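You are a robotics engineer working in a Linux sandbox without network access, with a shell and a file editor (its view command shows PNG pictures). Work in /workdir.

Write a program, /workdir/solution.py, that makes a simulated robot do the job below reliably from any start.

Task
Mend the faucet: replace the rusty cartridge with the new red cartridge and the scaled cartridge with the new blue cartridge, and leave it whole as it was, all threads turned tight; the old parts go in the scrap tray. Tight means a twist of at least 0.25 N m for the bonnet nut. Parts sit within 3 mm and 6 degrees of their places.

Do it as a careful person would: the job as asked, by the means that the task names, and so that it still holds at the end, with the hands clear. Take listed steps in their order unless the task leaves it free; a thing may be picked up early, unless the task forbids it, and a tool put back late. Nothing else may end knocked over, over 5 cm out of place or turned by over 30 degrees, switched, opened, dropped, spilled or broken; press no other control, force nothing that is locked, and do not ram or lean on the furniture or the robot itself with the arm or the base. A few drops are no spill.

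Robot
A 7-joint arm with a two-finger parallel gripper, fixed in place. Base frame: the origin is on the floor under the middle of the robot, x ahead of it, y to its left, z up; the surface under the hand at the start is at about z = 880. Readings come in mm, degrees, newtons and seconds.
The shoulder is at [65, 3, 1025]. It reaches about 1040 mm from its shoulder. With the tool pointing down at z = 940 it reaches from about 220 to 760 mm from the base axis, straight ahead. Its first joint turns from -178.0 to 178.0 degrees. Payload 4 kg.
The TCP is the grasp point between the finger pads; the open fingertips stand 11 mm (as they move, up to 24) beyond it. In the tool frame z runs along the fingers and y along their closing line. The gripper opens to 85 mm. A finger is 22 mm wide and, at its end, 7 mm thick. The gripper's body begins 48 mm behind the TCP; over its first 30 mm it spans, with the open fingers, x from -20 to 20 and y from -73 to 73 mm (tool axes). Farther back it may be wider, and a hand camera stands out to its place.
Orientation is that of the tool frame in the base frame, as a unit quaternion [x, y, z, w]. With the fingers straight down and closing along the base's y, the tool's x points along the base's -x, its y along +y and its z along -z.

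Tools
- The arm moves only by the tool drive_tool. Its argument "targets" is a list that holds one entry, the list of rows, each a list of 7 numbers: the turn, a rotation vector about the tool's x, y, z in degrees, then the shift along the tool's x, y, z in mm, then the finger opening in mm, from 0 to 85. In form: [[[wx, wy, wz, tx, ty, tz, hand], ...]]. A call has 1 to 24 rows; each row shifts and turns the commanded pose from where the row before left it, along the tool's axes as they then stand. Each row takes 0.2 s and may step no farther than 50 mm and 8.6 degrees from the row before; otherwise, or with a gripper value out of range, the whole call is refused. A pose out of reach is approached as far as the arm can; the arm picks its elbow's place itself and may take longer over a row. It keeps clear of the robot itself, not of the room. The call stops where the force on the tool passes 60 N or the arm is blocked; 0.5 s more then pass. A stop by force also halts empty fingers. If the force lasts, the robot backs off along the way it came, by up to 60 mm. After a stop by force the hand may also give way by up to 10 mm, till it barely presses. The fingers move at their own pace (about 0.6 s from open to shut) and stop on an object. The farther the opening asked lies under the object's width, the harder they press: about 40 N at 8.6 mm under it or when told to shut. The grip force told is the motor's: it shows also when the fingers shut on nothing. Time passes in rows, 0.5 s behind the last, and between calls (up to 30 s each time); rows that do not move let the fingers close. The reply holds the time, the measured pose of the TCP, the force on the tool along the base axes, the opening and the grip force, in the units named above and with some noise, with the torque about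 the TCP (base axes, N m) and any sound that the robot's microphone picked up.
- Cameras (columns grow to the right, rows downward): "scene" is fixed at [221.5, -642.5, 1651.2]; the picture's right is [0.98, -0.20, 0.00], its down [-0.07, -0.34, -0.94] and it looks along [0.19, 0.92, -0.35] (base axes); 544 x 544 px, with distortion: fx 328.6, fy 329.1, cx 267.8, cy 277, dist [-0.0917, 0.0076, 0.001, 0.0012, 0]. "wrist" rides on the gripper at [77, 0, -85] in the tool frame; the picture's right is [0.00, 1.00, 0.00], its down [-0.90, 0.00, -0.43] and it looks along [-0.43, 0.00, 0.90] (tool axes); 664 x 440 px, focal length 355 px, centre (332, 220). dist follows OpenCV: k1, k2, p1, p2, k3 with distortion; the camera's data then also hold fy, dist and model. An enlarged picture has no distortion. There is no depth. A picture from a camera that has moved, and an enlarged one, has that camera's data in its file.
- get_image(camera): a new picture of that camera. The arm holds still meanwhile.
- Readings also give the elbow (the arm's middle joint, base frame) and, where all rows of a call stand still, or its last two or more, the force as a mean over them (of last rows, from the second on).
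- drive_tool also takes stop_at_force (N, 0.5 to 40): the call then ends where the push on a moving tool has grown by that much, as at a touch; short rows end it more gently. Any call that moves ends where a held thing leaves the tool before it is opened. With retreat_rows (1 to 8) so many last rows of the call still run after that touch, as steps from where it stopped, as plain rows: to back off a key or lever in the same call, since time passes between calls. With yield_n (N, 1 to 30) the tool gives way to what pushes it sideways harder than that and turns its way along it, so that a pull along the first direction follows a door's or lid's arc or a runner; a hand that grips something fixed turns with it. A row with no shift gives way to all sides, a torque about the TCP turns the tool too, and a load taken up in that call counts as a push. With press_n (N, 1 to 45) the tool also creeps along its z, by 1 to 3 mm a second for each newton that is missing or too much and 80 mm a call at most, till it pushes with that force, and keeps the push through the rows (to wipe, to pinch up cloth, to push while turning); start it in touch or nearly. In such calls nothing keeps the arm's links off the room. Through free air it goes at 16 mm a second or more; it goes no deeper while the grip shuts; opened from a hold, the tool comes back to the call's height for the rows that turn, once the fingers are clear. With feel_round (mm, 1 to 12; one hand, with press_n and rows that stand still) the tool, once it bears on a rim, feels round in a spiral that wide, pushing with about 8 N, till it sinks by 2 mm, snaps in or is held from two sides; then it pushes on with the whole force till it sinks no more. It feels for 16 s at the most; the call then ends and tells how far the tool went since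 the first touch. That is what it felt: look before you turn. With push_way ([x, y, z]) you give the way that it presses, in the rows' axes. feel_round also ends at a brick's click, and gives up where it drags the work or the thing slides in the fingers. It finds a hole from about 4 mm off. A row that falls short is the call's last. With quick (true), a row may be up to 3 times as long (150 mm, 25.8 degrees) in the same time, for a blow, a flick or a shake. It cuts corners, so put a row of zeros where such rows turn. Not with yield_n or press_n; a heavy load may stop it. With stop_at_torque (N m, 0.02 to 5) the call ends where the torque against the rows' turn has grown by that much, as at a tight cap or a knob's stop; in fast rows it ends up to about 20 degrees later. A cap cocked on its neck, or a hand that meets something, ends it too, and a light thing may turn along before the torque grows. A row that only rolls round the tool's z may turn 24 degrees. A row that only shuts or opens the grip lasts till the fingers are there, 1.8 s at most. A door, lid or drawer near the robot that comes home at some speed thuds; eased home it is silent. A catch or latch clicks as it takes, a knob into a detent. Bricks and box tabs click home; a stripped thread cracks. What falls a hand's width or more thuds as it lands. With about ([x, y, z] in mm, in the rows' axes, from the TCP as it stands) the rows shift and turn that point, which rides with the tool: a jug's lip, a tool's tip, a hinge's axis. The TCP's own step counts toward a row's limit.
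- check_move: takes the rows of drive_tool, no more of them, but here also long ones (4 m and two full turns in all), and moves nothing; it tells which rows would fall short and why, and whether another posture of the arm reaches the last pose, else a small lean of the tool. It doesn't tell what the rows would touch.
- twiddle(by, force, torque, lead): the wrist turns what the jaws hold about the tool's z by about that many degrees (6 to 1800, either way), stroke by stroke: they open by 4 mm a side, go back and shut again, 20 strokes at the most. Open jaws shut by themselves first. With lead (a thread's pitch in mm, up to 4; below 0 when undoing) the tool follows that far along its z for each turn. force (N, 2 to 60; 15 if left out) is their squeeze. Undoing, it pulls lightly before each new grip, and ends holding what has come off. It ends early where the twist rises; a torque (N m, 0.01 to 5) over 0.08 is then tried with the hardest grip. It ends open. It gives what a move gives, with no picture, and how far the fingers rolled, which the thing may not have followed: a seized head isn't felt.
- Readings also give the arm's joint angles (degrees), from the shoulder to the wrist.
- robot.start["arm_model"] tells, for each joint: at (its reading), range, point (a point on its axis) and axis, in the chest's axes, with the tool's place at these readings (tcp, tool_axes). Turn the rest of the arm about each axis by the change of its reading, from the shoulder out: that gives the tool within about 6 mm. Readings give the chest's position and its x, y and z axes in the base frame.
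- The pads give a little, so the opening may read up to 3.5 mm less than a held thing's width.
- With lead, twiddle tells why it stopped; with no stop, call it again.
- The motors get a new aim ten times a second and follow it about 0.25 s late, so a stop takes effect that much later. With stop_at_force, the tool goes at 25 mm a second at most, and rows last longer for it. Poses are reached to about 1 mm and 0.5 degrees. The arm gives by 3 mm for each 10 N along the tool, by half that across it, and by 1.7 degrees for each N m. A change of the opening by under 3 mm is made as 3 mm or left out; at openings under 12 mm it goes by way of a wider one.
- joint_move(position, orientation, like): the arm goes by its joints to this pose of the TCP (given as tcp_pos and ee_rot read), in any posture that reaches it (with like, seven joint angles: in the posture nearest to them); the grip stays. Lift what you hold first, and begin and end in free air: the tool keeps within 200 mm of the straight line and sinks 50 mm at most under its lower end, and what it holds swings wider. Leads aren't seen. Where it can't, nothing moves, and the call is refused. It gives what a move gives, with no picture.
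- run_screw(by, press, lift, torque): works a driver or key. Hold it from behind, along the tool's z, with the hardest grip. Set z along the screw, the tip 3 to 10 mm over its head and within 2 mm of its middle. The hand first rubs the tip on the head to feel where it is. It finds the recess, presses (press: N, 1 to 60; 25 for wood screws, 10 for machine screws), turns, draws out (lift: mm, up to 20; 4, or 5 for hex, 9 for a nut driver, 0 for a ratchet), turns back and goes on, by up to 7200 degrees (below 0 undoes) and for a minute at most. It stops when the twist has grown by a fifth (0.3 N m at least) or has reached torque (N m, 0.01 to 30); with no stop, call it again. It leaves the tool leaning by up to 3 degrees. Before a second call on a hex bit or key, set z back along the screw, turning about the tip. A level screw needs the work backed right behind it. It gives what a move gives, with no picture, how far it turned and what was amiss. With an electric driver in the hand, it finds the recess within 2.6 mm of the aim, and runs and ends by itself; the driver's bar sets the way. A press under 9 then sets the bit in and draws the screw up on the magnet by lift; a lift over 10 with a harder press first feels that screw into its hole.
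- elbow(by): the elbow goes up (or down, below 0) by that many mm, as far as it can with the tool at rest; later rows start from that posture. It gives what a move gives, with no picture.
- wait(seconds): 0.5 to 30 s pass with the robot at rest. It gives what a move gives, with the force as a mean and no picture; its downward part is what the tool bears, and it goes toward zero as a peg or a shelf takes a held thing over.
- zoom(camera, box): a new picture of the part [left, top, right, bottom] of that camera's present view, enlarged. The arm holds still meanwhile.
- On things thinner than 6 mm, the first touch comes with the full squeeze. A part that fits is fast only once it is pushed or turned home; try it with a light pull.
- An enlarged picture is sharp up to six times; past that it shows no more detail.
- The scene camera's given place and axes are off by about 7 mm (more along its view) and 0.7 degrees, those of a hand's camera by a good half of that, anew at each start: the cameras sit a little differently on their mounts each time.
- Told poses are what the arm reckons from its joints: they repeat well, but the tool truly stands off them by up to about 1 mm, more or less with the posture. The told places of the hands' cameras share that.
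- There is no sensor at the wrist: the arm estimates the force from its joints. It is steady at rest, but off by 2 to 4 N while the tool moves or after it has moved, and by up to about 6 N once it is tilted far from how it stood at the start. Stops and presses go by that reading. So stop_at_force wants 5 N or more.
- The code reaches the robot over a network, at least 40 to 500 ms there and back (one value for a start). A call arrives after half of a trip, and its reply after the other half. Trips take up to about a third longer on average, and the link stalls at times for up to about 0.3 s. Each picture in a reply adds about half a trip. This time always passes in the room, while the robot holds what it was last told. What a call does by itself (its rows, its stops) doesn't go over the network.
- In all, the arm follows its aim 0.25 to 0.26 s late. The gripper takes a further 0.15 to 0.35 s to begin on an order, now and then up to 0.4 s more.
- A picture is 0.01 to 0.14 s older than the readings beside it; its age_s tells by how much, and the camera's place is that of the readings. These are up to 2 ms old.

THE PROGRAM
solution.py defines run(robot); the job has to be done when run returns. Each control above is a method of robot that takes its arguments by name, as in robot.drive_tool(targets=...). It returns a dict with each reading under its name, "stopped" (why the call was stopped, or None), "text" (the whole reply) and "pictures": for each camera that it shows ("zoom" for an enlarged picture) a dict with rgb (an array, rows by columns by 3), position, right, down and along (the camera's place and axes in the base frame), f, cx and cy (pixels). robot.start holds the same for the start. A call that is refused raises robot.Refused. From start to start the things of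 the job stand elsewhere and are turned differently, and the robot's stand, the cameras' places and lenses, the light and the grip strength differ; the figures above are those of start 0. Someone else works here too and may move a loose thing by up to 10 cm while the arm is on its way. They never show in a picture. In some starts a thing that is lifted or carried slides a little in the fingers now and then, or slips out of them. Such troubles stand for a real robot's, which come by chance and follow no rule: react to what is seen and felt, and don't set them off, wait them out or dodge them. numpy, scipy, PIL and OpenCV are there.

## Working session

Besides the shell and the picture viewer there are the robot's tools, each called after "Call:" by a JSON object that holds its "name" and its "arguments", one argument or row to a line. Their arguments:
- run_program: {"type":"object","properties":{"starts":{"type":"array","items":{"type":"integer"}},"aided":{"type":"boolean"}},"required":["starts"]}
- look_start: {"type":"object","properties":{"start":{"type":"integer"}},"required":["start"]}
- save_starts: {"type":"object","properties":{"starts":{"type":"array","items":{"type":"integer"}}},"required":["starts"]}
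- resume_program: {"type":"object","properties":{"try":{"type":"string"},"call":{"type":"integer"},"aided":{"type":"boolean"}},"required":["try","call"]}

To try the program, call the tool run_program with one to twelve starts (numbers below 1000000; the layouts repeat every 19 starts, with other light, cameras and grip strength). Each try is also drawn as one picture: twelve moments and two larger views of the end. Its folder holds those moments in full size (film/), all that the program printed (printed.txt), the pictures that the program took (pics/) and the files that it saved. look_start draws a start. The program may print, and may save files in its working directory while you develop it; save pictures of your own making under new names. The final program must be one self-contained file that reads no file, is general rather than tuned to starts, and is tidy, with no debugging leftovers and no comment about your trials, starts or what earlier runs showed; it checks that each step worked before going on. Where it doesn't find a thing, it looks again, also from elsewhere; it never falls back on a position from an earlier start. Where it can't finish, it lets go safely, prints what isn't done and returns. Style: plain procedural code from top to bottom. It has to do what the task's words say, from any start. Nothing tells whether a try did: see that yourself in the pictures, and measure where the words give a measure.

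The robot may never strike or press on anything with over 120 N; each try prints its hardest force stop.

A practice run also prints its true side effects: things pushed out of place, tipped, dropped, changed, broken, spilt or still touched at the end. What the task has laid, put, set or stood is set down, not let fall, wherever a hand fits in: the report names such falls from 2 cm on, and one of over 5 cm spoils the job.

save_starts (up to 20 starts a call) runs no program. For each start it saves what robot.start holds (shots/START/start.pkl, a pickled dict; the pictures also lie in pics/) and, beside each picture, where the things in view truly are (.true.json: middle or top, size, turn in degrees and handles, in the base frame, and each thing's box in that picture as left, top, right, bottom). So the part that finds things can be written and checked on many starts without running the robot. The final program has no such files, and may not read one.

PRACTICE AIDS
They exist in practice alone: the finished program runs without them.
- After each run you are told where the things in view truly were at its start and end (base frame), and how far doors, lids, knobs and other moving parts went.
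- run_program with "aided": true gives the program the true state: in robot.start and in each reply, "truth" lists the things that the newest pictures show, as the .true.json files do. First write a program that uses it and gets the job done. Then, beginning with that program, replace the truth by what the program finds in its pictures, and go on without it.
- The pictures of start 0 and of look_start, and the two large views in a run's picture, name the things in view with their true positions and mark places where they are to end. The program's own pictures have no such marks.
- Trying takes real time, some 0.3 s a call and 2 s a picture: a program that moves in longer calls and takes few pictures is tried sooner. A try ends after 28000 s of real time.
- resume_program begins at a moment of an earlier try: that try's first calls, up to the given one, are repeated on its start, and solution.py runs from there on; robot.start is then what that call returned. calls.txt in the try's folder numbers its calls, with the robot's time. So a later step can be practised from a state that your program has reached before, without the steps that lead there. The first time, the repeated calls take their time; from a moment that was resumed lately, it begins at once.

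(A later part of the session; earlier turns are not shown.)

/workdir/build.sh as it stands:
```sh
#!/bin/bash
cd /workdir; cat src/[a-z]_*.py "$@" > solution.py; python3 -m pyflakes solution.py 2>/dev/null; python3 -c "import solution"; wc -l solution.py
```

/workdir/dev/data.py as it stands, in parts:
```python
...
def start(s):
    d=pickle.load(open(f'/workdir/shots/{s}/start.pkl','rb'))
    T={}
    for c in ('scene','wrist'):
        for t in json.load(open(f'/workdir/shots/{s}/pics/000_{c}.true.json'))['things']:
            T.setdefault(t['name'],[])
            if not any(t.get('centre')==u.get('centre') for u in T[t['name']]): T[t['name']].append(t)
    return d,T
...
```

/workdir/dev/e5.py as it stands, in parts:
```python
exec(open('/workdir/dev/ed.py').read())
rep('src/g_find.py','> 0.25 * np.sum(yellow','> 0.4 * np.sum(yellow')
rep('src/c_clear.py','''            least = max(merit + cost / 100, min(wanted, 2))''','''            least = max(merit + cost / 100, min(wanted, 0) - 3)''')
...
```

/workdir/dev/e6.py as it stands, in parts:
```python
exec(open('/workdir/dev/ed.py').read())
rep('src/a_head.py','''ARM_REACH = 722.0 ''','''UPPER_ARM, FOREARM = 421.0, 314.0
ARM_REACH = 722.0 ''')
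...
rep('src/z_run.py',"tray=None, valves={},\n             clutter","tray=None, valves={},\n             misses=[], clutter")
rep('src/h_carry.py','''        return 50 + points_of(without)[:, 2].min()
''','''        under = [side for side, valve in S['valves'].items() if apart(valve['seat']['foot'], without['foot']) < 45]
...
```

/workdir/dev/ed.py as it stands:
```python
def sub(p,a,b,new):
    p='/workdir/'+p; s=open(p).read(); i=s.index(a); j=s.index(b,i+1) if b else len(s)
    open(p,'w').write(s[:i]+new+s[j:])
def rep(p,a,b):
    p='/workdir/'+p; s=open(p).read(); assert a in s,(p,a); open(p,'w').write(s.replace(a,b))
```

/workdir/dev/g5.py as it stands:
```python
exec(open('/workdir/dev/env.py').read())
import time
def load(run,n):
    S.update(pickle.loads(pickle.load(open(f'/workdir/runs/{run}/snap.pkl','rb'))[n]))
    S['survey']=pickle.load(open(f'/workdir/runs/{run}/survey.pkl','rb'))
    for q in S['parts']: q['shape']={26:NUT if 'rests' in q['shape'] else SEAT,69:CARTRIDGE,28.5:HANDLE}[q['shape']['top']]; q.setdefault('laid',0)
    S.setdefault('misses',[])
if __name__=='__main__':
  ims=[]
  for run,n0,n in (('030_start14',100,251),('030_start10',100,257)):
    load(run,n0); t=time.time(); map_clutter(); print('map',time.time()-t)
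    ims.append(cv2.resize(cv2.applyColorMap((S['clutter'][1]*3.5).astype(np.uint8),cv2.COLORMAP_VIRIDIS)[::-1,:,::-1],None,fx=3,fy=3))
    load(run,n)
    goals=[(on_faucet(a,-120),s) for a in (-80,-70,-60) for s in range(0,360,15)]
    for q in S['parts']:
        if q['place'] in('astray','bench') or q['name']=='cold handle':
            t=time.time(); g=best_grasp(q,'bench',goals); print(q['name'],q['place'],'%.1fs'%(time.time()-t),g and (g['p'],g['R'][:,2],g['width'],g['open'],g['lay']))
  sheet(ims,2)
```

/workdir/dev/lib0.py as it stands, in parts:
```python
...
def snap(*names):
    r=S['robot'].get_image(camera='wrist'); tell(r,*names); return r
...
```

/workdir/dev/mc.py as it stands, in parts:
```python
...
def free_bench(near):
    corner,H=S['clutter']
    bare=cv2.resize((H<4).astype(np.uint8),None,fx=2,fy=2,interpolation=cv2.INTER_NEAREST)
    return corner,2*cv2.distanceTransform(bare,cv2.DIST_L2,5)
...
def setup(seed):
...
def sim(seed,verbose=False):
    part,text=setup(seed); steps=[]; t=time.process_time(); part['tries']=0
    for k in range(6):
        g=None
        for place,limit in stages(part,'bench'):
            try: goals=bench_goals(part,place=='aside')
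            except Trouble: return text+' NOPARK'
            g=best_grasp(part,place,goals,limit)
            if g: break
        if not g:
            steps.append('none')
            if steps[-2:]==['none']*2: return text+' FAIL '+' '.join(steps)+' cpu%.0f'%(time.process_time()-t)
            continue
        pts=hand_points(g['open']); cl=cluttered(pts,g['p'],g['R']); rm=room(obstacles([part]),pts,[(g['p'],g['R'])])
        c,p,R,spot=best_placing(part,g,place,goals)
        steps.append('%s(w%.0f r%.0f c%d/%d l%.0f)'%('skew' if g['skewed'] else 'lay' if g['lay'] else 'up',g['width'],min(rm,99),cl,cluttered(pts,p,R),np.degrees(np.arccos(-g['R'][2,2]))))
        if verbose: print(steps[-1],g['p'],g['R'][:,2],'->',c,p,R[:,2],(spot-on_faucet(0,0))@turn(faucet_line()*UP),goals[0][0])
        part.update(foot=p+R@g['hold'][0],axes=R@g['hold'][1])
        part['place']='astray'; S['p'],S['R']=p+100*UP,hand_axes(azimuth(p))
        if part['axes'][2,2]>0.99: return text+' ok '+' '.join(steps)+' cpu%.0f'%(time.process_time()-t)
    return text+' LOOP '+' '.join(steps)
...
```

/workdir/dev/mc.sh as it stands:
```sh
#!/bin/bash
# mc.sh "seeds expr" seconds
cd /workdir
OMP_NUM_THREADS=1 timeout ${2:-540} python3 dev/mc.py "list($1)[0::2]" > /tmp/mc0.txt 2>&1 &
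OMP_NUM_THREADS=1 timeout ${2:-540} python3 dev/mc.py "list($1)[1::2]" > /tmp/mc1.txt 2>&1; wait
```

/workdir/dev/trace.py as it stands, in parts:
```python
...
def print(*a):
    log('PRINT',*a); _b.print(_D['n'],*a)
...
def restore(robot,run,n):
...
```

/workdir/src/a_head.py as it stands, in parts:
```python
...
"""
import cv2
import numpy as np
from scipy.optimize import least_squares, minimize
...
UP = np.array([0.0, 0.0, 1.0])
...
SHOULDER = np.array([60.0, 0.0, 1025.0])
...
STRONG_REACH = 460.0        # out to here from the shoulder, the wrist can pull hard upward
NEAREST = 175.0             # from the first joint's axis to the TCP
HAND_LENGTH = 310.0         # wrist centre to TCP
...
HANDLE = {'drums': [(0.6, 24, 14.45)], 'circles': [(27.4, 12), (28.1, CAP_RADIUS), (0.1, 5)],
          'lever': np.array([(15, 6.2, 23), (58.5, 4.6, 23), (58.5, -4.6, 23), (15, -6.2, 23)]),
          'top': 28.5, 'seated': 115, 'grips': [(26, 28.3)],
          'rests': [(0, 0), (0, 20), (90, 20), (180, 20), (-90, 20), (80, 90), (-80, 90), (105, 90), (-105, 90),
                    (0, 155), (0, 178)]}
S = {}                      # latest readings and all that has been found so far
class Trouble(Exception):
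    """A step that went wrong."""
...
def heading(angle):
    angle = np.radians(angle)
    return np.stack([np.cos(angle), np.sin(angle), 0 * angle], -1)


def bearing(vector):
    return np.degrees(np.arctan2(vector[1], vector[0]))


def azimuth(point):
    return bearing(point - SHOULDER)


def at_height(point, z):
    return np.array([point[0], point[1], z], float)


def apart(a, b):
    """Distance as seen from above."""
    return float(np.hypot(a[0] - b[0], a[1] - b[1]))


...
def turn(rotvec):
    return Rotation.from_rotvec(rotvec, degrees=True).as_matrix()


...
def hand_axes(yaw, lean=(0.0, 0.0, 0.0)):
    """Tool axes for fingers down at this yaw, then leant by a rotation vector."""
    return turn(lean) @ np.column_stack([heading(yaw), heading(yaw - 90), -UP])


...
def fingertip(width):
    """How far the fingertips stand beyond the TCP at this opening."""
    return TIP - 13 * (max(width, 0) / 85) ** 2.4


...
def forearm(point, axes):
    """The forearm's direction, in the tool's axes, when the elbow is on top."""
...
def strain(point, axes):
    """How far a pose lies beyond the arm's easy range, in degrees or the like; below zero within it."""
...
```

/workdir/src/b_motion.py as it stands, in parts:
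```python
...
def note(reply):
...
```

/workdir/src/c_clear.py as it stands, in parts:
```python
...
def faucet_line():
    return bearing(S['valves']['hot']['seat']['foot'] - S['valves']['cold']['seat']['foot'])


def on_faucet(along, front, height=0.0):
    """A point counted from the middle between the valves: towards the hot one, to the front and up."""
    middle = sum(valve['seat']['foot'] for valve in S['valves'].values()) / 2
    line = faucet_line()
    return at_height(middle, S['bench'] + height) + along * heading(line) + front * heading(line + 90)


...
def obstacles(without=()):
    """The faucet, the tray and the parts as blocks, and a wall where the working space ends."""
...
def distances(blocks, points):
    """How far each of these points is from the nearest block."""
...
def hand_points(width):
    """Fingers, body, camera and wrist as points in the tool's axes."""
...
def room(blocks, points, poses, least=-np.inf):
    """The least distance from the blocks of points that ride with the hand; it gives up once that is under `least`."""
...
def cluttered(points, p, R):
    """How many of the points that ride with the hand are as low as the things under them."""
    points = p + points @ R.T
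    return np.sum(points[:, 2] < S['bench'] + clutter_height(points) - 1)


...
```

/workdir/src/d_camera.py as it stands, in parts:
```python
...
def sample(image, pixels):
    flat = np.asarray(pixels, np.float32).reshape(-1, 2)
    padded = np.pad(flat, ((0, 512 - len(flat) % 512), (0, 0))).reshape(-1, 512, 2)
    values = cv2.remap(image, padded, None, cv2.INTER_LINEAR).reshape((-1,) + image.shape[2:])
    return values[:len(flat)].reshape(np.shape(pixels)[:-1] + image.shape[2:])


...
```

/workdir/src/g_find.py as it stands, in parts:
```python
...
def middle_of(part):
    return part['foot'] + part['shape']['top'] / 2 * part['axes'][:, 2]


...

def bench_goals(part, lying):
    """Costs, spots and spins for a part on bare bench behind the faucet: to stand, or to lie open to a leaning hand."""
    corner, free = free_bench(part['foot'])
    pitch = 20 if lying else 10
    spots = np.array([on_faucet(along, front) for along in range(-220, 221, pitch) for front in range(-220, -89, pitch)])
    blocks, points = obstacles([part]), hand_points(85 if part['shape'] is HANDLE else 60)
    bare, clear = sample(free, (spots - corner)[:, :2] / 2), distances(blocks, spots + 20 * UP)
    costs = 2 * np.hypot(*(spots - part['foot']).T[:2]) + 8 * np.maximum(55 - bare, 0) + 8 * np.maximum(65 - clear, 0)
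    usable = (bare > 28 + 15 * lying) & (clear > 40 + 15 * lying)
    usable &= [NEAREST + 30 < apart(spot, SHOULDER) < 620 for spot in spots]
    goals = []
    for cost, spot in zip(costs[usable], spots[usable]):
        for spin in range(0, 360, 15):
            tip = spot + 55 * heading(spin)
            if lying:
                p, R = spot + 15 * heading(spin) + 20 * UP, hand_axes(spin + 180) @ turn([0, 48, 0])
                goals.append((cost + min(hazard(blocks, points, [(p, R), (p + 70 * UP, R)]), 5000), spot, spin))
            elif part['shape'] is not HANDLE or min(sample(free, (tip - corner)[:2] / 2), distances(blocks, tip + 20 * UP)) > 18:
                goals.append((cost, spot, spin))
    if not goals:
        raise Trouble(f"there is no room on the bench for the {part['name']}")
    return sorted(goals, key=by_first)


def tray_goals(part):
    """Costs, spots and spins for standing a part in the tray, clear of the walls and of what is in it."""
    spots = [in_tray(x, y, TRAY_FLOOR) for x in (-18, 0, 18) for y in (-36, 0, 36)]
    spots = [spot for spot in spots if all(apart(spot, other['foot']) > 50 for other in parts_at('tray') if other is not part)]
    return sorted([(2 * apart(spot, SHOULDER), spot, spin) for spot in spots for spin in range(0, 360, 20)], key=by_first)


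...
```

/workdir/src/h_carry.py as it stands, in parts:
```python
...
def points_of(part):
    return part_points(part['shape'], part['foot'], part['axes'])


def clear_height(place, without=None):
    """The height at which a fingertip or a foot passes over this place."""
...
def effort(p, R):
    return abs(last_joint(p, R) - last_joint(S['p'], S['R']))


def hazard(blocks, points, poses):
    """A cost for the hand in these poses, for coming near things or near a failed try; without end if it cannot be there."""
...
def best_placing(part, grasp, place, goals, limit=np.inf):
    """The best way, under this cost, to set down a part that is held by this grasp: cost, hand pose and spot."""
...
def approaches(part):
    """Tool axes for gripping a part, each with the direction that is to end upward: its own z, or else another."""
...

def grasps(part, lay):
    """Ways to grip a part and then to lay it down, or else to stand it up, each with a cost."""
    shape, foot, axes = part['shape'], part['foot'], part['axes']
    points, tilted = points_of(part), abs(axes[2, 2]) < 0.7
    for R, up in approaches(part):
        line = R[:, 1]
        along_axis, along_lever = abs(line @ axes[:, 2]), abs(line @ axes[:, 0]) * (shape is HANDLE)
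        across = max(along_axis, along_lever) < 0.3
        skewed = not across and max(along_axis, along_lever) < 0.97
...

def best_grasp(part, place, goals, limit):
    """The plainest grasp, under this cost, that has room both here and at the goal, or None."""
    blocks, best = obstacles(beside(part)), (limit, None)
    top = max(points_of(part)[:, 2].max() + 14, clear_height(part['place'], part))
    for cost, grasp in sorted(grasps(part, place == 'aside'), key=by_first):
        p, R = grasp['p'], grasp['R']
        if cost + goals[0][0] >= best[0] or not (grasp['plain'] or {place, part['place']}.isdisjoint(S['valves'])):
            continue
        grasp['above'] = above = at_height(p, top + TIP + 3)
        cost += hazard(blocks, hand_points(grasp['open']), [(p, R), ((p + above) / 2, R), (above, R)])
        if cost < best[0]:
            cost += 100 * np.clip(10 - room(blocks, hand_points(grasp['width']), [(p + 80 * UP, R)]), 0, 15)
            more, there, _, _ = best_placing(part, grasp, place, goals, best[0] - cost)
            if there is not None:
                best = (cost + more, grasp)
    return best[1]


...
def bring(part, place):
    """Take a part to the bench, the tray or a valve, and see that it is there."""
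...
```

View /workdir/v/z.png

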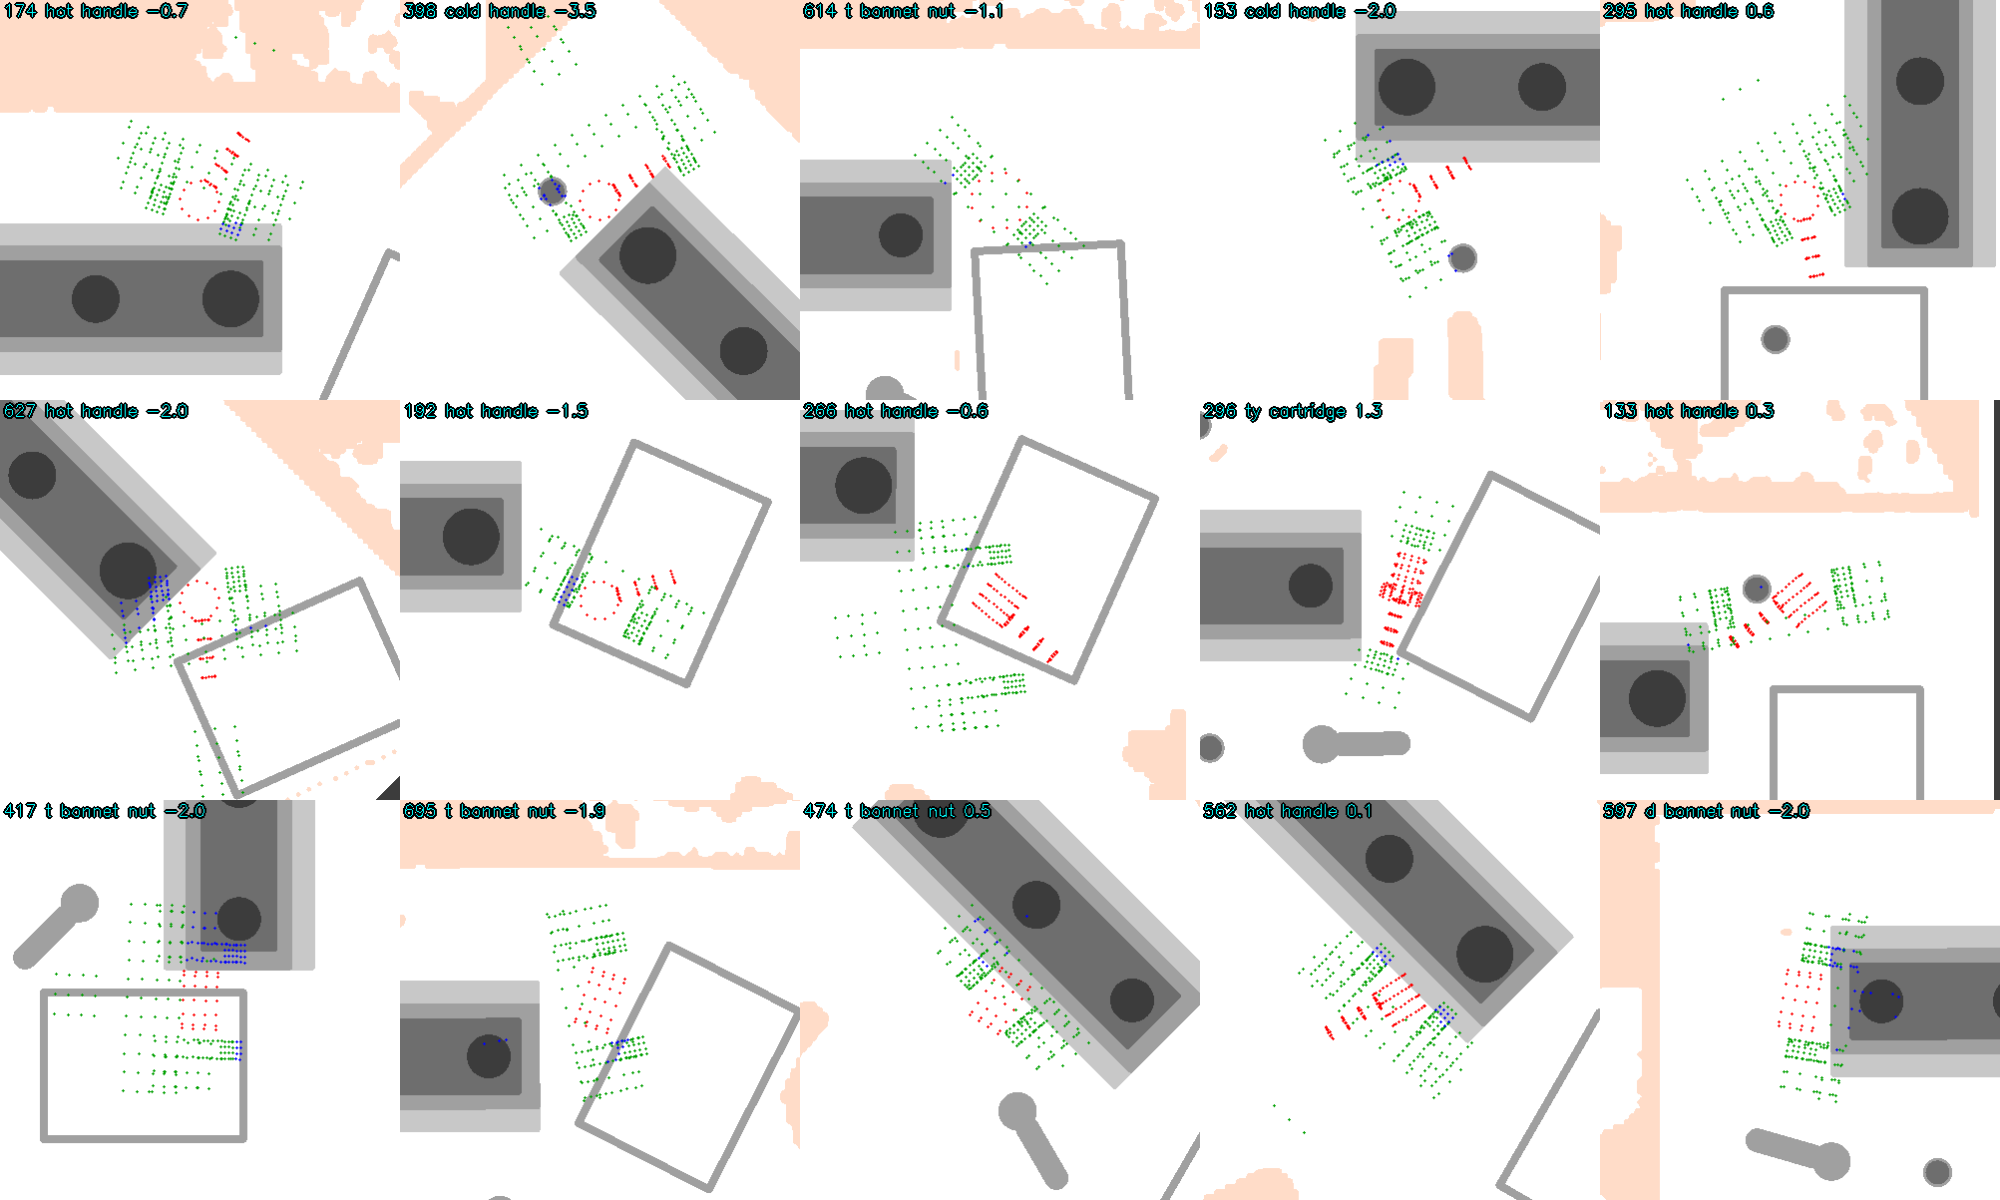

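```bash
cd /workdir && cat > dev/h5.py <<'E'
exec(open('/workdir/dev/mc.py').read())
part,text=setup(568); print(text,[(q['name'],((q['foot']-on_faucet(0,0))@turn(faucet_line()*UP)).round()) for q in S['parts'] if q['place'] in('bench','tray')])
corner,free=free_bench(0); blocks=obstacles([part]); pts=hand_points(47)
for front in range(-60,-240,-20):
    row=''
    for along in range(-260,261,20):
        spot=on_faucet(along,front); bare=sample(free,((spot-corner)[:2]/2)[None])[0]; cl=distances(blocks,spot+20*UP)
        if bare<30 or cl<35: row+='     .'; continue
        h=min(hazard(blocks,pts,[(p,R),(p+70*UP,R)]) for spin in range(0,360,15) for p,R in [(spot + 15 * heading(spin) + 20 * UP, hand_axes(spin + 180) @ turn([0, 48, 0]))])
        row+=('%5.0f'%min(h,9999))+('*' if bare>43 and cl>55 else ' ')
    print(front,row)
part,text=setup(293); part['tries']=0
axes=Rotation.from_euler('zyz',[0,180,0],degrees=True).as_matrix()
for k in range(1):
    goals=bench_goals(part,True); g=best_grasp(part,'aside',goals,np.inf); c,p,R,spot=best_placing(part,g,'aside',goals); part.update(foot=p+R@g['hold'][0],axes=R@g['hold'][1])
print(part['foot'],part['axes'],goals[0])
goals=bench_goals(part,True); print(goals[0]); blocks=obstacles([part]); top=points_of(part)[:,2].max()+14; top=max(top,clear_height('astray',part))
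for cost,g in sorted(grasps(part,True),key=by_first):
    p,R=g['p'],g['R']; up=R@g['hold'][1]@g['stance'][1][:,2]
    if up[2]<0.5 and g['open']==85:
        above=at_height(p,top+27); poses=[(p,R),(above,R)]; pts=hand_points(85)
        print(round(cost),p,R[:,2],R[:,0],'strain %.0f %.0f room %.0f cl %d'%(strain(p,R),strain(above,R),room(blocks,pts,poses),cluttered(pts,p,R)),hazard(blocks,pts,poses),best_placing(part,g,'aside',goals)[0])
E
python3 dev/h5.py
```

```text
568 26 rusty cartridge tilt81 along 127 front 79 dir -144 r 642 [('hot bonnet nut', array([  19., -161.,    0.])), ('hot handle', array([  90., -120.,    0.])), ('red cartridge', array([-186.,   25.,    0.])), ('blue cartridge', array([ -60., -129.,    0.]))]
-60      . 9999  9999* 9999* 9999      .     .     .     .     .     .     .     .     .     .     .     .     .     .     .     .     .     . 9999  9999      .     .
-80      . 9999  9999* 9999* 9999      .     .     .     .     .     .     .     .     .     .     .     .     .     .     .     .     .     . 9999  9999      .     .
-100      . 9999  9999* 9999* 9999* 9999  9999  9999      .     .     .     .     . 9999  9999  2921      .     .     .     .     .     .     . 9999  9999      .     .
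-120      . 9999  9999* 9999* 9999* 9999* 9999* 9999      .     .     .     .     .     .     .     .     .     .     .     .     .     .     .     . 9999      .     .
-140      . 9999  9999* 9999* 9999* 9999* 9999* 9999      .     .     .     .     .     .     .     .     .     .     .     .     .     .     .     .     .     .     .
-160      . 9999  9999* 9999* 9999* 9999* 9999  9999  9999      .     .     .     .     .     .     .     .     .     .     .     .     .     .     .     .     .     .
-180      . 9999  9999* 9999* 9999* 9999      .     .     .     .     .     .     .     .     .     .     . 8306  9399      .     .     .     .     .     .     .     .
-200      . 9999  9999* 9999* 9999* 9999      .     .     .     .     .     .     .     .     .     . 2654  9999  9999  9999  9999  9999  9999  9999  9999  9999  9999 
-220  9999  9999  9999* 9999* 9999* 9999      .     .     .     .     .     .     . 2600  2400  1800  2600      .     .     .     .     . 9999  9999  9999  9999      .
[289.03 240.49 908.65] [[-0.5  -0.87  0.  ]
 [-0.87  0.5  -0.  ]
 [-0.    0.   -1.  ]] (np.float64(463.378118898907), array([279.91, 224.68, 880.15]), 135)
(np.float64(36.50000000000003), array([279.91, 224.68, 880.15]), 135)
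2494 [282.24 219.2  899.1 ] [-0.64  0.37 -0.67] [ 0.58 -0.33 -0.74] strain -46 -45 room 8 cl 2 inf 96.33125508925802
2495 [273.99 223.96 899.1 ] [ 0.64 -0.37 -0.67] [-0.58  0.33 -0.74] strain -28 -33 room 28 cl 15 inf 96.39122064869582
2625 [273.99 223.96 899.1 ] [ 0.64 -0.37 -0.67] [ 0.58 -0.33  0.74] strain 0 -8 room 28 cl 0 inf 487.05721989283745
2626 [282.24 219.2  899.1 ] [-0.64  0.37 -0.67] [-0.58  0.33  0.74] strain 1 -4 room 8 cl 0 inf 181.52619243479316
2741 [281.61 219.56 899.43] [-0.51  0.29 -0.81] [ 0.7  -0.4  -0.59] strain -46 -46 room 8 cl 0 429.30121421813965 5192.877351664919
2748 [274.62 223.6  899.43] [ 0.51 -0.29 -0.81] [-0.7   0.4  -0.59] strain -26 -33 room 26 cl 0 0 5463.790749893095
2852 [274.62 223.6  899.43] [ 0.51 -0.29 -0.81] [ 0.7  -0.4   0.59] strain -13 -21 room 26 cl 0 0 inf
2859 [281.61 219.56 899.43] [-0.51  0.29 -0.81] [-0.7   0.4   0.59] strain -6 -10 room 8 cl 0 429.30121421813965 inf
2965 [274.05 223.93 897.98] [ 0.75 -0.43 -0.5 ] [-0.43  0.25 -0.87] strain -32 -34 room 29 cl 60 inf 92.25810173746939
2970 [282.19 219.23 897.98] [-0.75  0.43 -0.5 ] [ 0.43 -0.25 -0.87] strain -42 -33 room 7 cl 27 inf 92.43924751291158
3110 [282.19 219.23 897.98] [-0.75  0.43 -0.5 ] [-0.43  0.25  0.87] strain 5 1 room 7 cl 0 inf 142.99255516204022
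3115 [274.05 223.93 897.98] [ 0.75 -0.43 -0.5 ] [ 0.43 -0.25  0.87] strain 10 2 room 29 cl 1 inf 52.74189826253068
```

```bash
cd /workdir && cat > dev/h5.py <<'E'
exec(open('/workdir/dev/mc.py').read())
part,text=setup(568); blocks=obstacles([part]); pts=hand_points(47)
spot=on_faucet(-160,-130); print(spot,apart(spot,SHOULDER),azimuth(spot))
for spin in range(0,360,15):
  out=''
  for lean,flip in ((48,0),(36,0),(36,1)):
    p,R=spot + 15 * heading(spin) + 20 * UP, hand_axes(spin + 180) @ turn([0, lean, 0])@turn([0,0,180*flip])
    arm=forearm(p,R); w=p-310*R[:,2]
    out+=' | str %4.0f/%4.0f roll %4.0f bend %3.0f span %3.0f room %3.0f cl %2d'%(strain(p,R),strain(p+70*UP,R),bearing(arm),np.degrees(np.arccos(arm[2])),np.linalg.norm(w-SHOULDER),min(99,room(blocks,pts,[(p,R)])),cluttered(pts,p,R))
  print('%3d'%spin,out)
E
python3 dev/h5.py
```

```text
[269.56 145.22 879.9 ] 254.96248745748466 34.7201502717911
  0  | str   14/  11 roll  169 bend  87 span 485 room  -4 cl  8 | str   12/   9 roll  167 bend  77 span 450 room  -4 cl  8 | str  -31/ -31 roll  -13 bend  77 span 450 room  -7 cl  8
 15  | str   18/  17 roll  173 bend  90 span 500 room  -4 cl  8 | str   17/  16 roll  172 bend  79 span 463 room   1 cl  8 | str  -31/ -31 roll   -8 bend  79 span 463 room   2 cl  8
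 30  | str   23/  23 roll  178 bend  91 span 507 room  -2 cl  8 | str   23/  23 roll  178 bend  80 span 469 room   4 cl  8 | str  -32/ -32 roll   -2 bend  80 span 469 room   0 cl  8
 45  | str   21/  21 roll -176 bend  91 span 505 room  -5 cl  8 | str   21/  20 roll -176 bend  80 span 468 room  -5 cl  8 | str  -32/ -32 roll    4 bend  80 span 468 room  -8 cl  8
 60  | str   16/  15 roll -171 bend  89 span 495 room -10 cl  8 | str   15/  13 roll -170 bend  78 span 459 room -11 cl  8 | str  -31/ -31 roll   10 bend  78 span 459 room -12 cl  8
 75  | str   12/   9 roll -167 bend  86 span 477 room  -8 cl  8 | str   10/   7 roll -165 bend  76 span 443 room -11 cl  8 | str  -31/ -31 roll   15 bend  76 span 443 room -13 cl  8
 90  | str    8/   5 roll -163 bend  82 span 451 room  -3 cl  8 | str    5/   1 roll -160 bend  72 span 421 room  -1 cl  8 | str  -30/ -30 roll   20 bend  72 span 421 room  -5 cl  8
105  | str    6/   1 roll -161 bend  76 span 417 room  -3 cl  8 | str    0/  -5 roll -155 bend  67 span 392 room  -1 cl  8 | str  -28/ -28 roll   25 bend  67 span 392 room  -6 cl  8
120  | str    5/  -2 roll -160 bend  70 span 377 room  -2 cl  8 | str   -3/ -10 roll -152 bend  62 span 358 room   5 cl  8 | str  -27/ -27 roll   28 bend  62 span 358 room   5 cl  8
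135  | str    5/  -5 roll -160 bend  64 span 331 room  10 cl  9 | str   -6/ -16 roll -149 bend  57 span 319 room  11 cl  8 | str  -18/ -26 roll   31 bend  57 span 319 room  11 cl  8
150  | str    8/  -6 roll -163 bend  58 span 280 room  24 cl 10 | str   -4/ -17 roll -148 bend  51 span 277 room  23 cl  8 | str   -4/ -17 roll   32 bend  51 span 277 room  23 cl 10
165  | str   13/   2 roll -168 bend  53 span 226 room  35 cl 24 | str   10/  -4 roll -147 bend  45 span 234 room  34 cl 10 | str   10/  -4 roll   33 bend  45 span 234 room  34 cl 22
180  | str   31/  17 roll -178 bend  48 span 171 room  40 cl 18 | str   24/  10 roll -146 bend  39 span 192 room  40 cl  9 | str   24/  10 roll   34 bend  39 span 192 room  40 cl 23
195  | str   49/  30 roll  159 bend  49 span 119 room  43 cl 10 | str   36/  26 roll -145 bend  32 span 158 room  44 cl  8 | str   36/  26 roll   35 bend  32 span 158 room  44 cl 12
210  | str   60/  51 roll  163 bend  55 span  85 room  50 cl 11 | str   42/  38 roll -154 bend  17 span 140 room  51 cl  8 | str   42/  38 roll   26 bend  17 span 140 room  51 cl 13
225  | str   57/  43 roll -145 bend  57 span  94 room  58 cl  8 | str   40/  35 roll  145 bend  24 span 144 room  60 cl  8 | str   40/  35 roll  -35 bend  24 span 144 room  60 cl  8
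240  | str   43/  26 roll -170 bend  47 span 137 room  52 cl  8 | str   32/  20 roll  145 bend  35 span 170 room  53 cl  8 | str   32/  20 roll  -35 bend  35 span 170 room  53 cl  8
255  | str   25/  12 roll  174 bend  50 span 191 room  43 cl  8 | str   19/   3 roll  147 bend  41 span 207 room  39 cl  8 | str   19/   3 roll  -33 bend  41 span 207 room  39 cl  8
270  | str   11/  -4 roll  166 bend  54 span 246 room  31 cl  8 | str    5/  -9 roll  147 bend  47 span 250 room  29 cl  8 | str    5/  -9 roll  -33 bend  47 span 250 room  29 cl  8
285  | str    6/  -6 roll  161 bend  60 span 300 room  20 cl  8 | str   -7/ -19 roll  148 bend  53 span 293 room  20 cl  8 | str   -9/ -21 roll  -32 bend  53 span 293 room  20 cl 10
300  | str    5/  -4 roll  160 bend  66 span 349 room   6 cl  8 | str   -5/ -14 roll  150 bend  59 span 334 room   7 cl  8 | str  -23/ -26 roll  -30 bend  59 span 334 room   7 cl  8
315  | str    5/  -1 roll  160 bend  73 span 393 room  -4 cl  8 | str   -2/  -8 roll  153 bend  64 span 371 room  -5 cl  8 | str  -28/ -28 roll  -27 bend  64 span 371 room  -5 cl  9
330  | str    7/   2 roll  162 bend  78 span 431 room  -5 cl  9 | str    2/  -3 roll  157 bend  69 span 403 room   2 cl  8 | str  -29/ -29 roll  -23 bend  69 span 403 room   2 cl  8
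345  | str   10/   6 roll  165 bend  83 span 461 room  -5 cl  8 | str    6/   3 roll  161 bend  73 span 430 room   3 cl  8 | str  -30/ -30 roll  -19 bend  73 span 430 room   4 cl  8
```

```bash
cd /workdir && cat > /tmp/e.py <<'E'
exec(open('/workdir/dev/ed.py').read())
f='src/g_find.py'
s=open(f).read()
a,b=s.index('def bench_goals'),s.index('def tray_goals')
s=s[:a]+'''def leaning_cost(blocks, points, spot, spin):
    """How hard it is for a leaning hand to get at the top of a part that lies here, pointing this way."""
    p, costs = spot + 15 * heading(spin) + 25 * UP, [5000]
    for R in (hand_axes(spin + 180) @ turn([0, 48, 0]), hand_axes(spin) @ turn([0, -36, 0])):
        costs.append(hazard(blocks, points, [(p, R), (p + 70 * UP, R)]) + 150 * max(strain(p, R) + 10, 0))
    return min(costs)


def bench_goals(part, lying):
    """Costs, spots and spins for a part on bare bench behind the faucet, to stand there or to lie till it is stood up."""
    corner, free = free_bench(part['foot'])
    pitch = 20 if lying else 10
    spots = np.array([on_faucet(along, front) for along in range(-220, 221, pitch) for front in range(-220, -89, pitch)])
    blocks, points = obstacles([part]), hand_points(85 if part['shape'] is HANDLE else 60)
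    bare, clear = sample(free, (spots - corner)[:, :2] / 2), distances(blocks, spots + 20 * UP)
    away = np.hypot(*(spots - middle_of(part)).T[:2])
    costs = 2 * away + 8 * np.maximum(55 - bare, 0) + 8 * np.maximum(65 - clear, 0) + 1000 * lying * (away < 30)
    usable = (bare > 28 + 10 * lying) & (clear > 40 + 5 * lying)
    usable &= [NEAREST + 30 < apart(spot, SHOULDER) < 620 for spot in spots]
    goals = []
    for cost, spot in zip(costs[usable], spots[usable]):
        spins = np.arange(0, 360, 15)
        if part['shape'] is HANDLE and not lying:
            tips = spot + 55 * heading(spins)
            spins = spins[np.minimum(sample(free, (tips - corner)[:, :2] / 2), distances(blocks, tips + 20 * UP)) > 18]
        goals += [(cost + (leaning_cost(blocks, points, spot, spin) if lying else 0), spot, spin) for spin in spins]
    if not goals:
        raise Trouble(f"there is no room on the bench for the {part['name']}")
    return sorted(goals, key=by_first)


'''+s[b:]
open(f,'w').write(s)
f='src/h_carry.py'
s=open(f).read()
a,b=s.index('def grasps'),s.index('def best_grasp')
s=s[:a]+'''def grip_point(points, p, R, up, width, shallow):
    """Move the TCP from p till the fingertips stay over the part's underside. Without a width, find it. Tells both."""
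    if width is None:
        local = (points[points[:, 2] > points[:, 2].min() + shallow - 1] - p) @ R
        span = local[np.abs(local[:, 0]) < 18, 1]
        p, width = p + (span.min() + span.max()) / 2 * R[:, 1], np.ptp(span)
    tips = np.array([(x, y, fingertip(width) - 0.5) for x in (-11, 11) for y in (-width / 2, width / 2)]) @ R.T
    for way, gap in ((UP, 1 + shallow), (up, 1)):
        p = p + way * max((points @ way).min() + gap - ((p + tips) @ way).min(), 0)
    return p, width


def grasps(part, lay):
    """Ways to grip a part and then to lay it down, or else to stand it up, each with a cost."""
    shape, foot, axes = part['shape'], part['foot'], part['axes']
    points, tilted = points_of(part), abs(axes[2, 2]) < 0.7
    for R, up in approaches(part):
        along_axis, along_lever = abs(R[:, 1] @ axes[:, 2]), abs(R[:, 1] @ axes[:, 0]) * (shape is HANDLE)
        across = max(along_axis, along_lever) < 0.3
        skewed = not across and max(along_axis, along_lever) < 0.97
        if lay != (up @ axes[:, 2] < 0.5) or (skewed and not lay):
            continue
        stance = (np.zeros(3), np.eye(3))
        if lay:
            spot = points.mean(0) + ((points - points.mean(0)) @ up).min() * up
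            level = axes[:, 2] if abs(up @ axes[:, 2]) < 0.5 else axes[:, 1]
            stance = ((spot - foot) @ axes, axes.T @ np.column_stack([level, np.cross(up, level), up]))
        leans = np.degrees(np.arccos(np.clip([-R[2, 2], -R[:, 2] @ up], -1, 1)))
        cost = 15 * leans.sum() + 20 * np.ptp(leans) + 2000 * abs(R[2, 1]) + 1500 * skewed
        cost += 1150 * (along_axis + along_lever) if across else 1000
        cost += 4000 * (lay and up[2] > 0.9 and not tilted)
        for (index, (height, width)), shallow in product(enumerate(shape['grips']), (0, 10)):
            p = foot + (20 if along_lever > 0.7 and tilted else height) * axes[:, 2]
            p, width = grip_point(points, p, R, up, width if across else None, shallow)
            grasp = {'p': p, 'R': R, 'hold': ((foot - p) @ R, R.T @ axes), 'stance': stance, 'width': width,
                     'plain': across and not (index or shallow or lay), 'skewed': skewed, 'lay': lay}
            more = 600 * index + 150 * shallow + effort(p, R)
            if shape is HANDLE and part['place'] in S['valves']:
                more += 12 * max(apart(p - HAND_LENGTH * R[:, 2], SHOULDER) - STRONG_REACH, 0)
            for slack in (17, 8):
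                yield cost + more + 60 * (17 - slack), dict(grasp, open=min(width + slack, 85))


'''+s[b:]
open(f,'w').write(s)
rep('src/a_head.py','import cv2\n','from itertools import product\n\nimport cv2\n')
rep('dev/mc.py',"np.arccos(-g['R'][2,2])","np.arccos(min(1,-g['R'][2,2]))")
E
python3 /tmp/e.py; bash dev/mc.sh "[174,398,614,153,295,627,192,266,296,133,417,695,474,562,597,568,293,347,367,451,463,519,635,681,26]+list(range(700,1100))" 560; cat /tmp/mc?.txt | wc -l; cat /tmp/mc?.txt | grep -v " ok "| cut -c1-200; cat /tmp/mc?.txt | grep " ok " | awk -F'(' '{print NF-1}' | sort | uniq -c; cat /tmp/mc?.txt | grep -o "cpu[0-9]*" | sort | uniq -c | tr '\n' ' '
```

```text
425
614 26 hot bonnet nut tilt0 along 176 front 27 dir 16 r 624 FAIL none none cpu2
192 27 hot handle tilt180 along 216 front -42 dir 18 r 624 FAIL none none cpu5
296 18 rusty cartridge tilt81 along 169 front -8 dir -106 r 691 FAIL none none cpu4
417 20 hot bonnet nut tilt90 along 162 front -29 dir 88 r 596 FAIL none none cpu4
597 26 cold bonnet nut tilt90 along -163 front 1 dir -9 r 339 FAIL none none cpu4
293 18 cold handle tilt180 along -113 front 109 dir -37 r 532 LOOP skew(w55 r41 c0/0 l0) lay(w28 r31 c0/0 l0) lay(w28 r17 c0/0 l0) lay(w28 r26 c0/0 l0) lay(w28 r17 c0/0 l0) lay(w28 r26 c0/0 l0)
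931 27 cold handle tilt90 along -256 front -150 dir -156 r 174 FAIL none none cpu5
1043 26 rusty cartridge tilt81 along 120 front -66 dir 39 r 502 FAIL none none cpu5
398 29 cold handle tilt0 along -152 front 22 dir 75 r 297 FAIL none none cpu1
627 29 hot handle tilt0 along 170 front 11 dir -38 r 581 FAIL none none cpu1
266 22 hot handle tilt90 along 216 front -100 dir -129 r 635 FAIL none none cpu5
695 18 hot bonnet nut tilt90 along 186 front 42 dir -19 r 700 FAIL none none cpu4
772 18 hot bonnet nut tilt90 along 75 front 85 dir -145 r 656 FAIL none none cpu4
904 33 red cartridge tilt81 along -232 front -146 dir 175 r 171 FAIL none none cpu4
1052 25 red cartridge tilt81 along -226 front -156 dir -165 r 195 FAIL none none cpu4
    136 1
    239 2
     32 3
      3 4
    120 cpu0      59 cpu1     139 cpu2      52 cpu3      28 cpu4      18 cpu5       5 cpu6       2 cpu7       1 cpu9 
```

```bash
cd /workdir && python3 - <<'E'
exec(open('/workdir/dev/ed.py').read())
rep('src/h_carry.py',"cost += 4000 * (lay and up[2] > 0.9 and not tilted)","cost += 2000 * (1 + part['tries']) * (lay and up[2] > 0.9 and not tilted)")
E
cat > dev/y4.py <<'E'

def _run(robot):
    p=np.array(robot.start['tcp_pos'])
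    for run_,n,key in RESUMES:
        T=_pk.loads(_pk.load(open(f'/workdir/runs/{run_}/snap.pkl','rb'))[n])
        if np.linalg.norm(T['p']-p)<5: break
    restore(robot,run_,n); note(robot.start)
    for q in S['parts']: q.setdefault('tries',0)
    try:
        side,k,place=key
        bring(S['valves'][side][k],place); print('DONE')
    except Trouble as t: print('FAILED',t)
RESUMES=[('037_start26',635,('cold','new','cold')),('037_start24',765,('cold','handle','cold'))]
E
./build.sh dev/trace.py dev/y4.py; python3 dev/mc.py "[293]"
```

```text
1865 solution.py
293 18 cold handle tilt180 along -113 front 109 dir -37 r 532 ok skew(w55 r41 c0/0 l0) lay(w73 r39 c1/0 l48) up(w73 r18 c0/0 l36) cpu6
```

Call:
{"name": "resume_program", "arguments": {
  "try": "037_start26",
  "call": 635,
  "aided": true
}}

```text
start 26: the program ran to its end; ended at 1385 s after 116 calls; force stops 0; side effects: none; picture: runs/038_start26/film.png
truly, at the start (base frame, mm): red cartridge middle [244.0, 300.0, 915.0], turned -147.0 degrees; blue cartridge middle [371.0, 146.0, 915.0], turned 45.0 degrees; bonnet nut middle [532.0, 275.0, 970.0], turned -180.0 degrees; hot lever handle middle [553.0, 275.0, 1009.0], turned -180.0 degrees; bonnet nut middle [328.0, 275.0, 970.0], turned -180.0 degrees; cold lever handle middle [307.0, 275.0, 1009.0], turned -180.0 degrees; faucet scrap top [647.0, 190.0, 884.0], turned -176.0 degrees; tool battery middle [545.0, -25.0, 910.0], turned -17.0 degrees; copper pipe piece middle [377.0, 0.0, 887.0], turned 94.0 degrees; copper pipe piece middle [308.0, -20.0, 887.0], turned 83.0 degrees; tool battery middle [670.0, -50.0, 910.0], turned 9.0 degrees; copper coupling middle [746.0, 75.0, 896.0], turned 25.0 degrees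; faucet stand middle [430.0, 290.0, 985.0], turned -180.0 degrees; scrap tray middle [647.0, 190.0, 895.0], turned -176.0 degrees; thirty amp fuse middle [791.0, -42.0, 887.0], turned 32.0 degrees
truly, at the end (base frame, mm): blue cartridge middle [328.0, 275.0, 979.0], turned 180.0 degrees; bonnet nut middle [532.0, 275.0, 970.0], turned -148.0 degrees; hot lever handle middle [553.0, 275.0, 1009.0], turned -179.0 degrees; bonnet nut middle [410.0, 88.0, 893.0], turned 165.0 degrees; cold lever handle middle [270.0, 161.0, 894.0], turned 164.0 degrees; rusty cartridge middle [630.0, 154.0, 919.0], turned 160.0 degrees; scaled cartridge middle [626.0, 225.0, 919.0], turned 120.0 degrees; faucet stand middle [430.0, 290.0, 985.0], turned -180.0 degrees; copper pipe piece middle [377.0, 0.0, 887.0], turned 94.0 degrees; copper pipe piece middle [308.0, -20.0, 887.0], turned 83.0 degrees; scrap tray middle [647.0, 191.0, 895.0], turned -176.0 degrees; drain drawer middle [554.0, 276.0, 761.0], slid to 0.0 (shut 0.0, open 344.0); tool battery middle [545.0, -25.0, 910.0], turned -17.0 degrees
truly, parts that move: drain drawer slides from 0 (shut) to 344 (open) mm: 0 at the start, 0 to 0 on the way, 0 at the end; tape drawer slides from 0 (shut) to 344 (open) mm: 0 at the start, 0 to 0 on the way, 0 at the end
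751 DONE
```

Call:
{"name": "resume_program", "arguments": {
  "try": "037_start24",
  "call": 765,
  "aided": true
}}

```text
start 24: the program ran to its end; ended at 1823 s after 397 calls; force stops 0; side effects: none; picture: runs/039_start24/film.png
truly, at the start (base frame, mm): red cartridge middle [657.0, 308.0, 915.0], turned -166.0 degrees; blue cartridge middle [263.0, 155.0, 915.0], turned 108.0 degrees; bonnet nut middle [582.0, 225.0, 970.0], turned -180.0 degrees; hot lever handle middle [603.0, 225.0, 1009.0], turned -180.0 degrees; bonnet nut middle [378.0, 225.0, 970.0], turned -180.0 degrees; cold lever handle middle [357.0, 225.0, 1009.0], turned -180.0 degrees; faucet scrap top [725.0, 156.0, 884.0], turned -179.0 degrees; copper pipe piece middle [427.0, -50.0, 887.0], turned 94.0 degrees; copper pipe piece middle [358.0, -70.0, 887.0], turned 83.0 degrees; tool battery middle [595.0, -75.0, 910.0], turned -17.0 degrees; tool battery middle [720.0, -100.0, 910.0], turned 9.0 degrees; faucet stand middle [480.0, 240.0, 985.0], turned -180.0 degrees
truly, at the end (base frame, mm): blue cartridge middle [378.0, 225.0, 979.0], turned -176.0 degrees; bonnet nut middle [581.0, 225.0, 970.0], turned -173.0 degrees; hot lever handle middle [603.0, 225.0, 1009.0], turned 180.0 degrees; bonnet nut middle [378.0, 225.0, 970.0], turned -164.0 degrees; cold lever handle middle [501.0, 75.0, 891.0], turned 71.0 degrees; rusty cartridge middle [706.0, 122.0, 919.0], turned 155.0 degrees; scaled cartridge middle [707.0, 193.0, 919.0], turned -159.0 degrees; faucet scrap top [727.0, 157.0, 884.0], turned -178.0 degrees; copper pipe piece middle [427.0, -50.0, 887.0], turned 94.0 degrees; tool battery middle [595.0, -75.0, 910.0], turned -17.0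 degrees; copper pipe piece middle [358.0, -70.0, 887.0], turned 83.0 degrees; faucet stand middle [480.0, 241.0, 985.0], turned 180.0 degrees; tool battery middle [720.0, -100.0, 910.0], turned 9.0 degrees; scrap tray middle [727.0, 157.0, 895.0], turned -178.0 degrees; copper coupling middle [796.0, 25.0, 896.0], turned 25.0 degrees; drain drawer middle [604.0, 226.0, 761.0], slid to 0.0 (shut 0.0, open 344.0)
truly, parts that move: drain drawer slides from 0 (shut) to 344 (open) mm: 0 at the start, 0 to 0 on the way, 0 at the end; tape drawer slides from 0 (shut) to 344 (open) mm: 0 at the start, 0 to 0 on the way, 0 at the end
931 Trying again: the cold handle slipped out of the fingers.
1034 Trying again: the cold handle slipped out of the fingers.
1132 Trying again: the hand was held up on its way.
1162 Trying again: the hand was held up on its way.
1162 FAILED the cold handle could not be brought to its place
```

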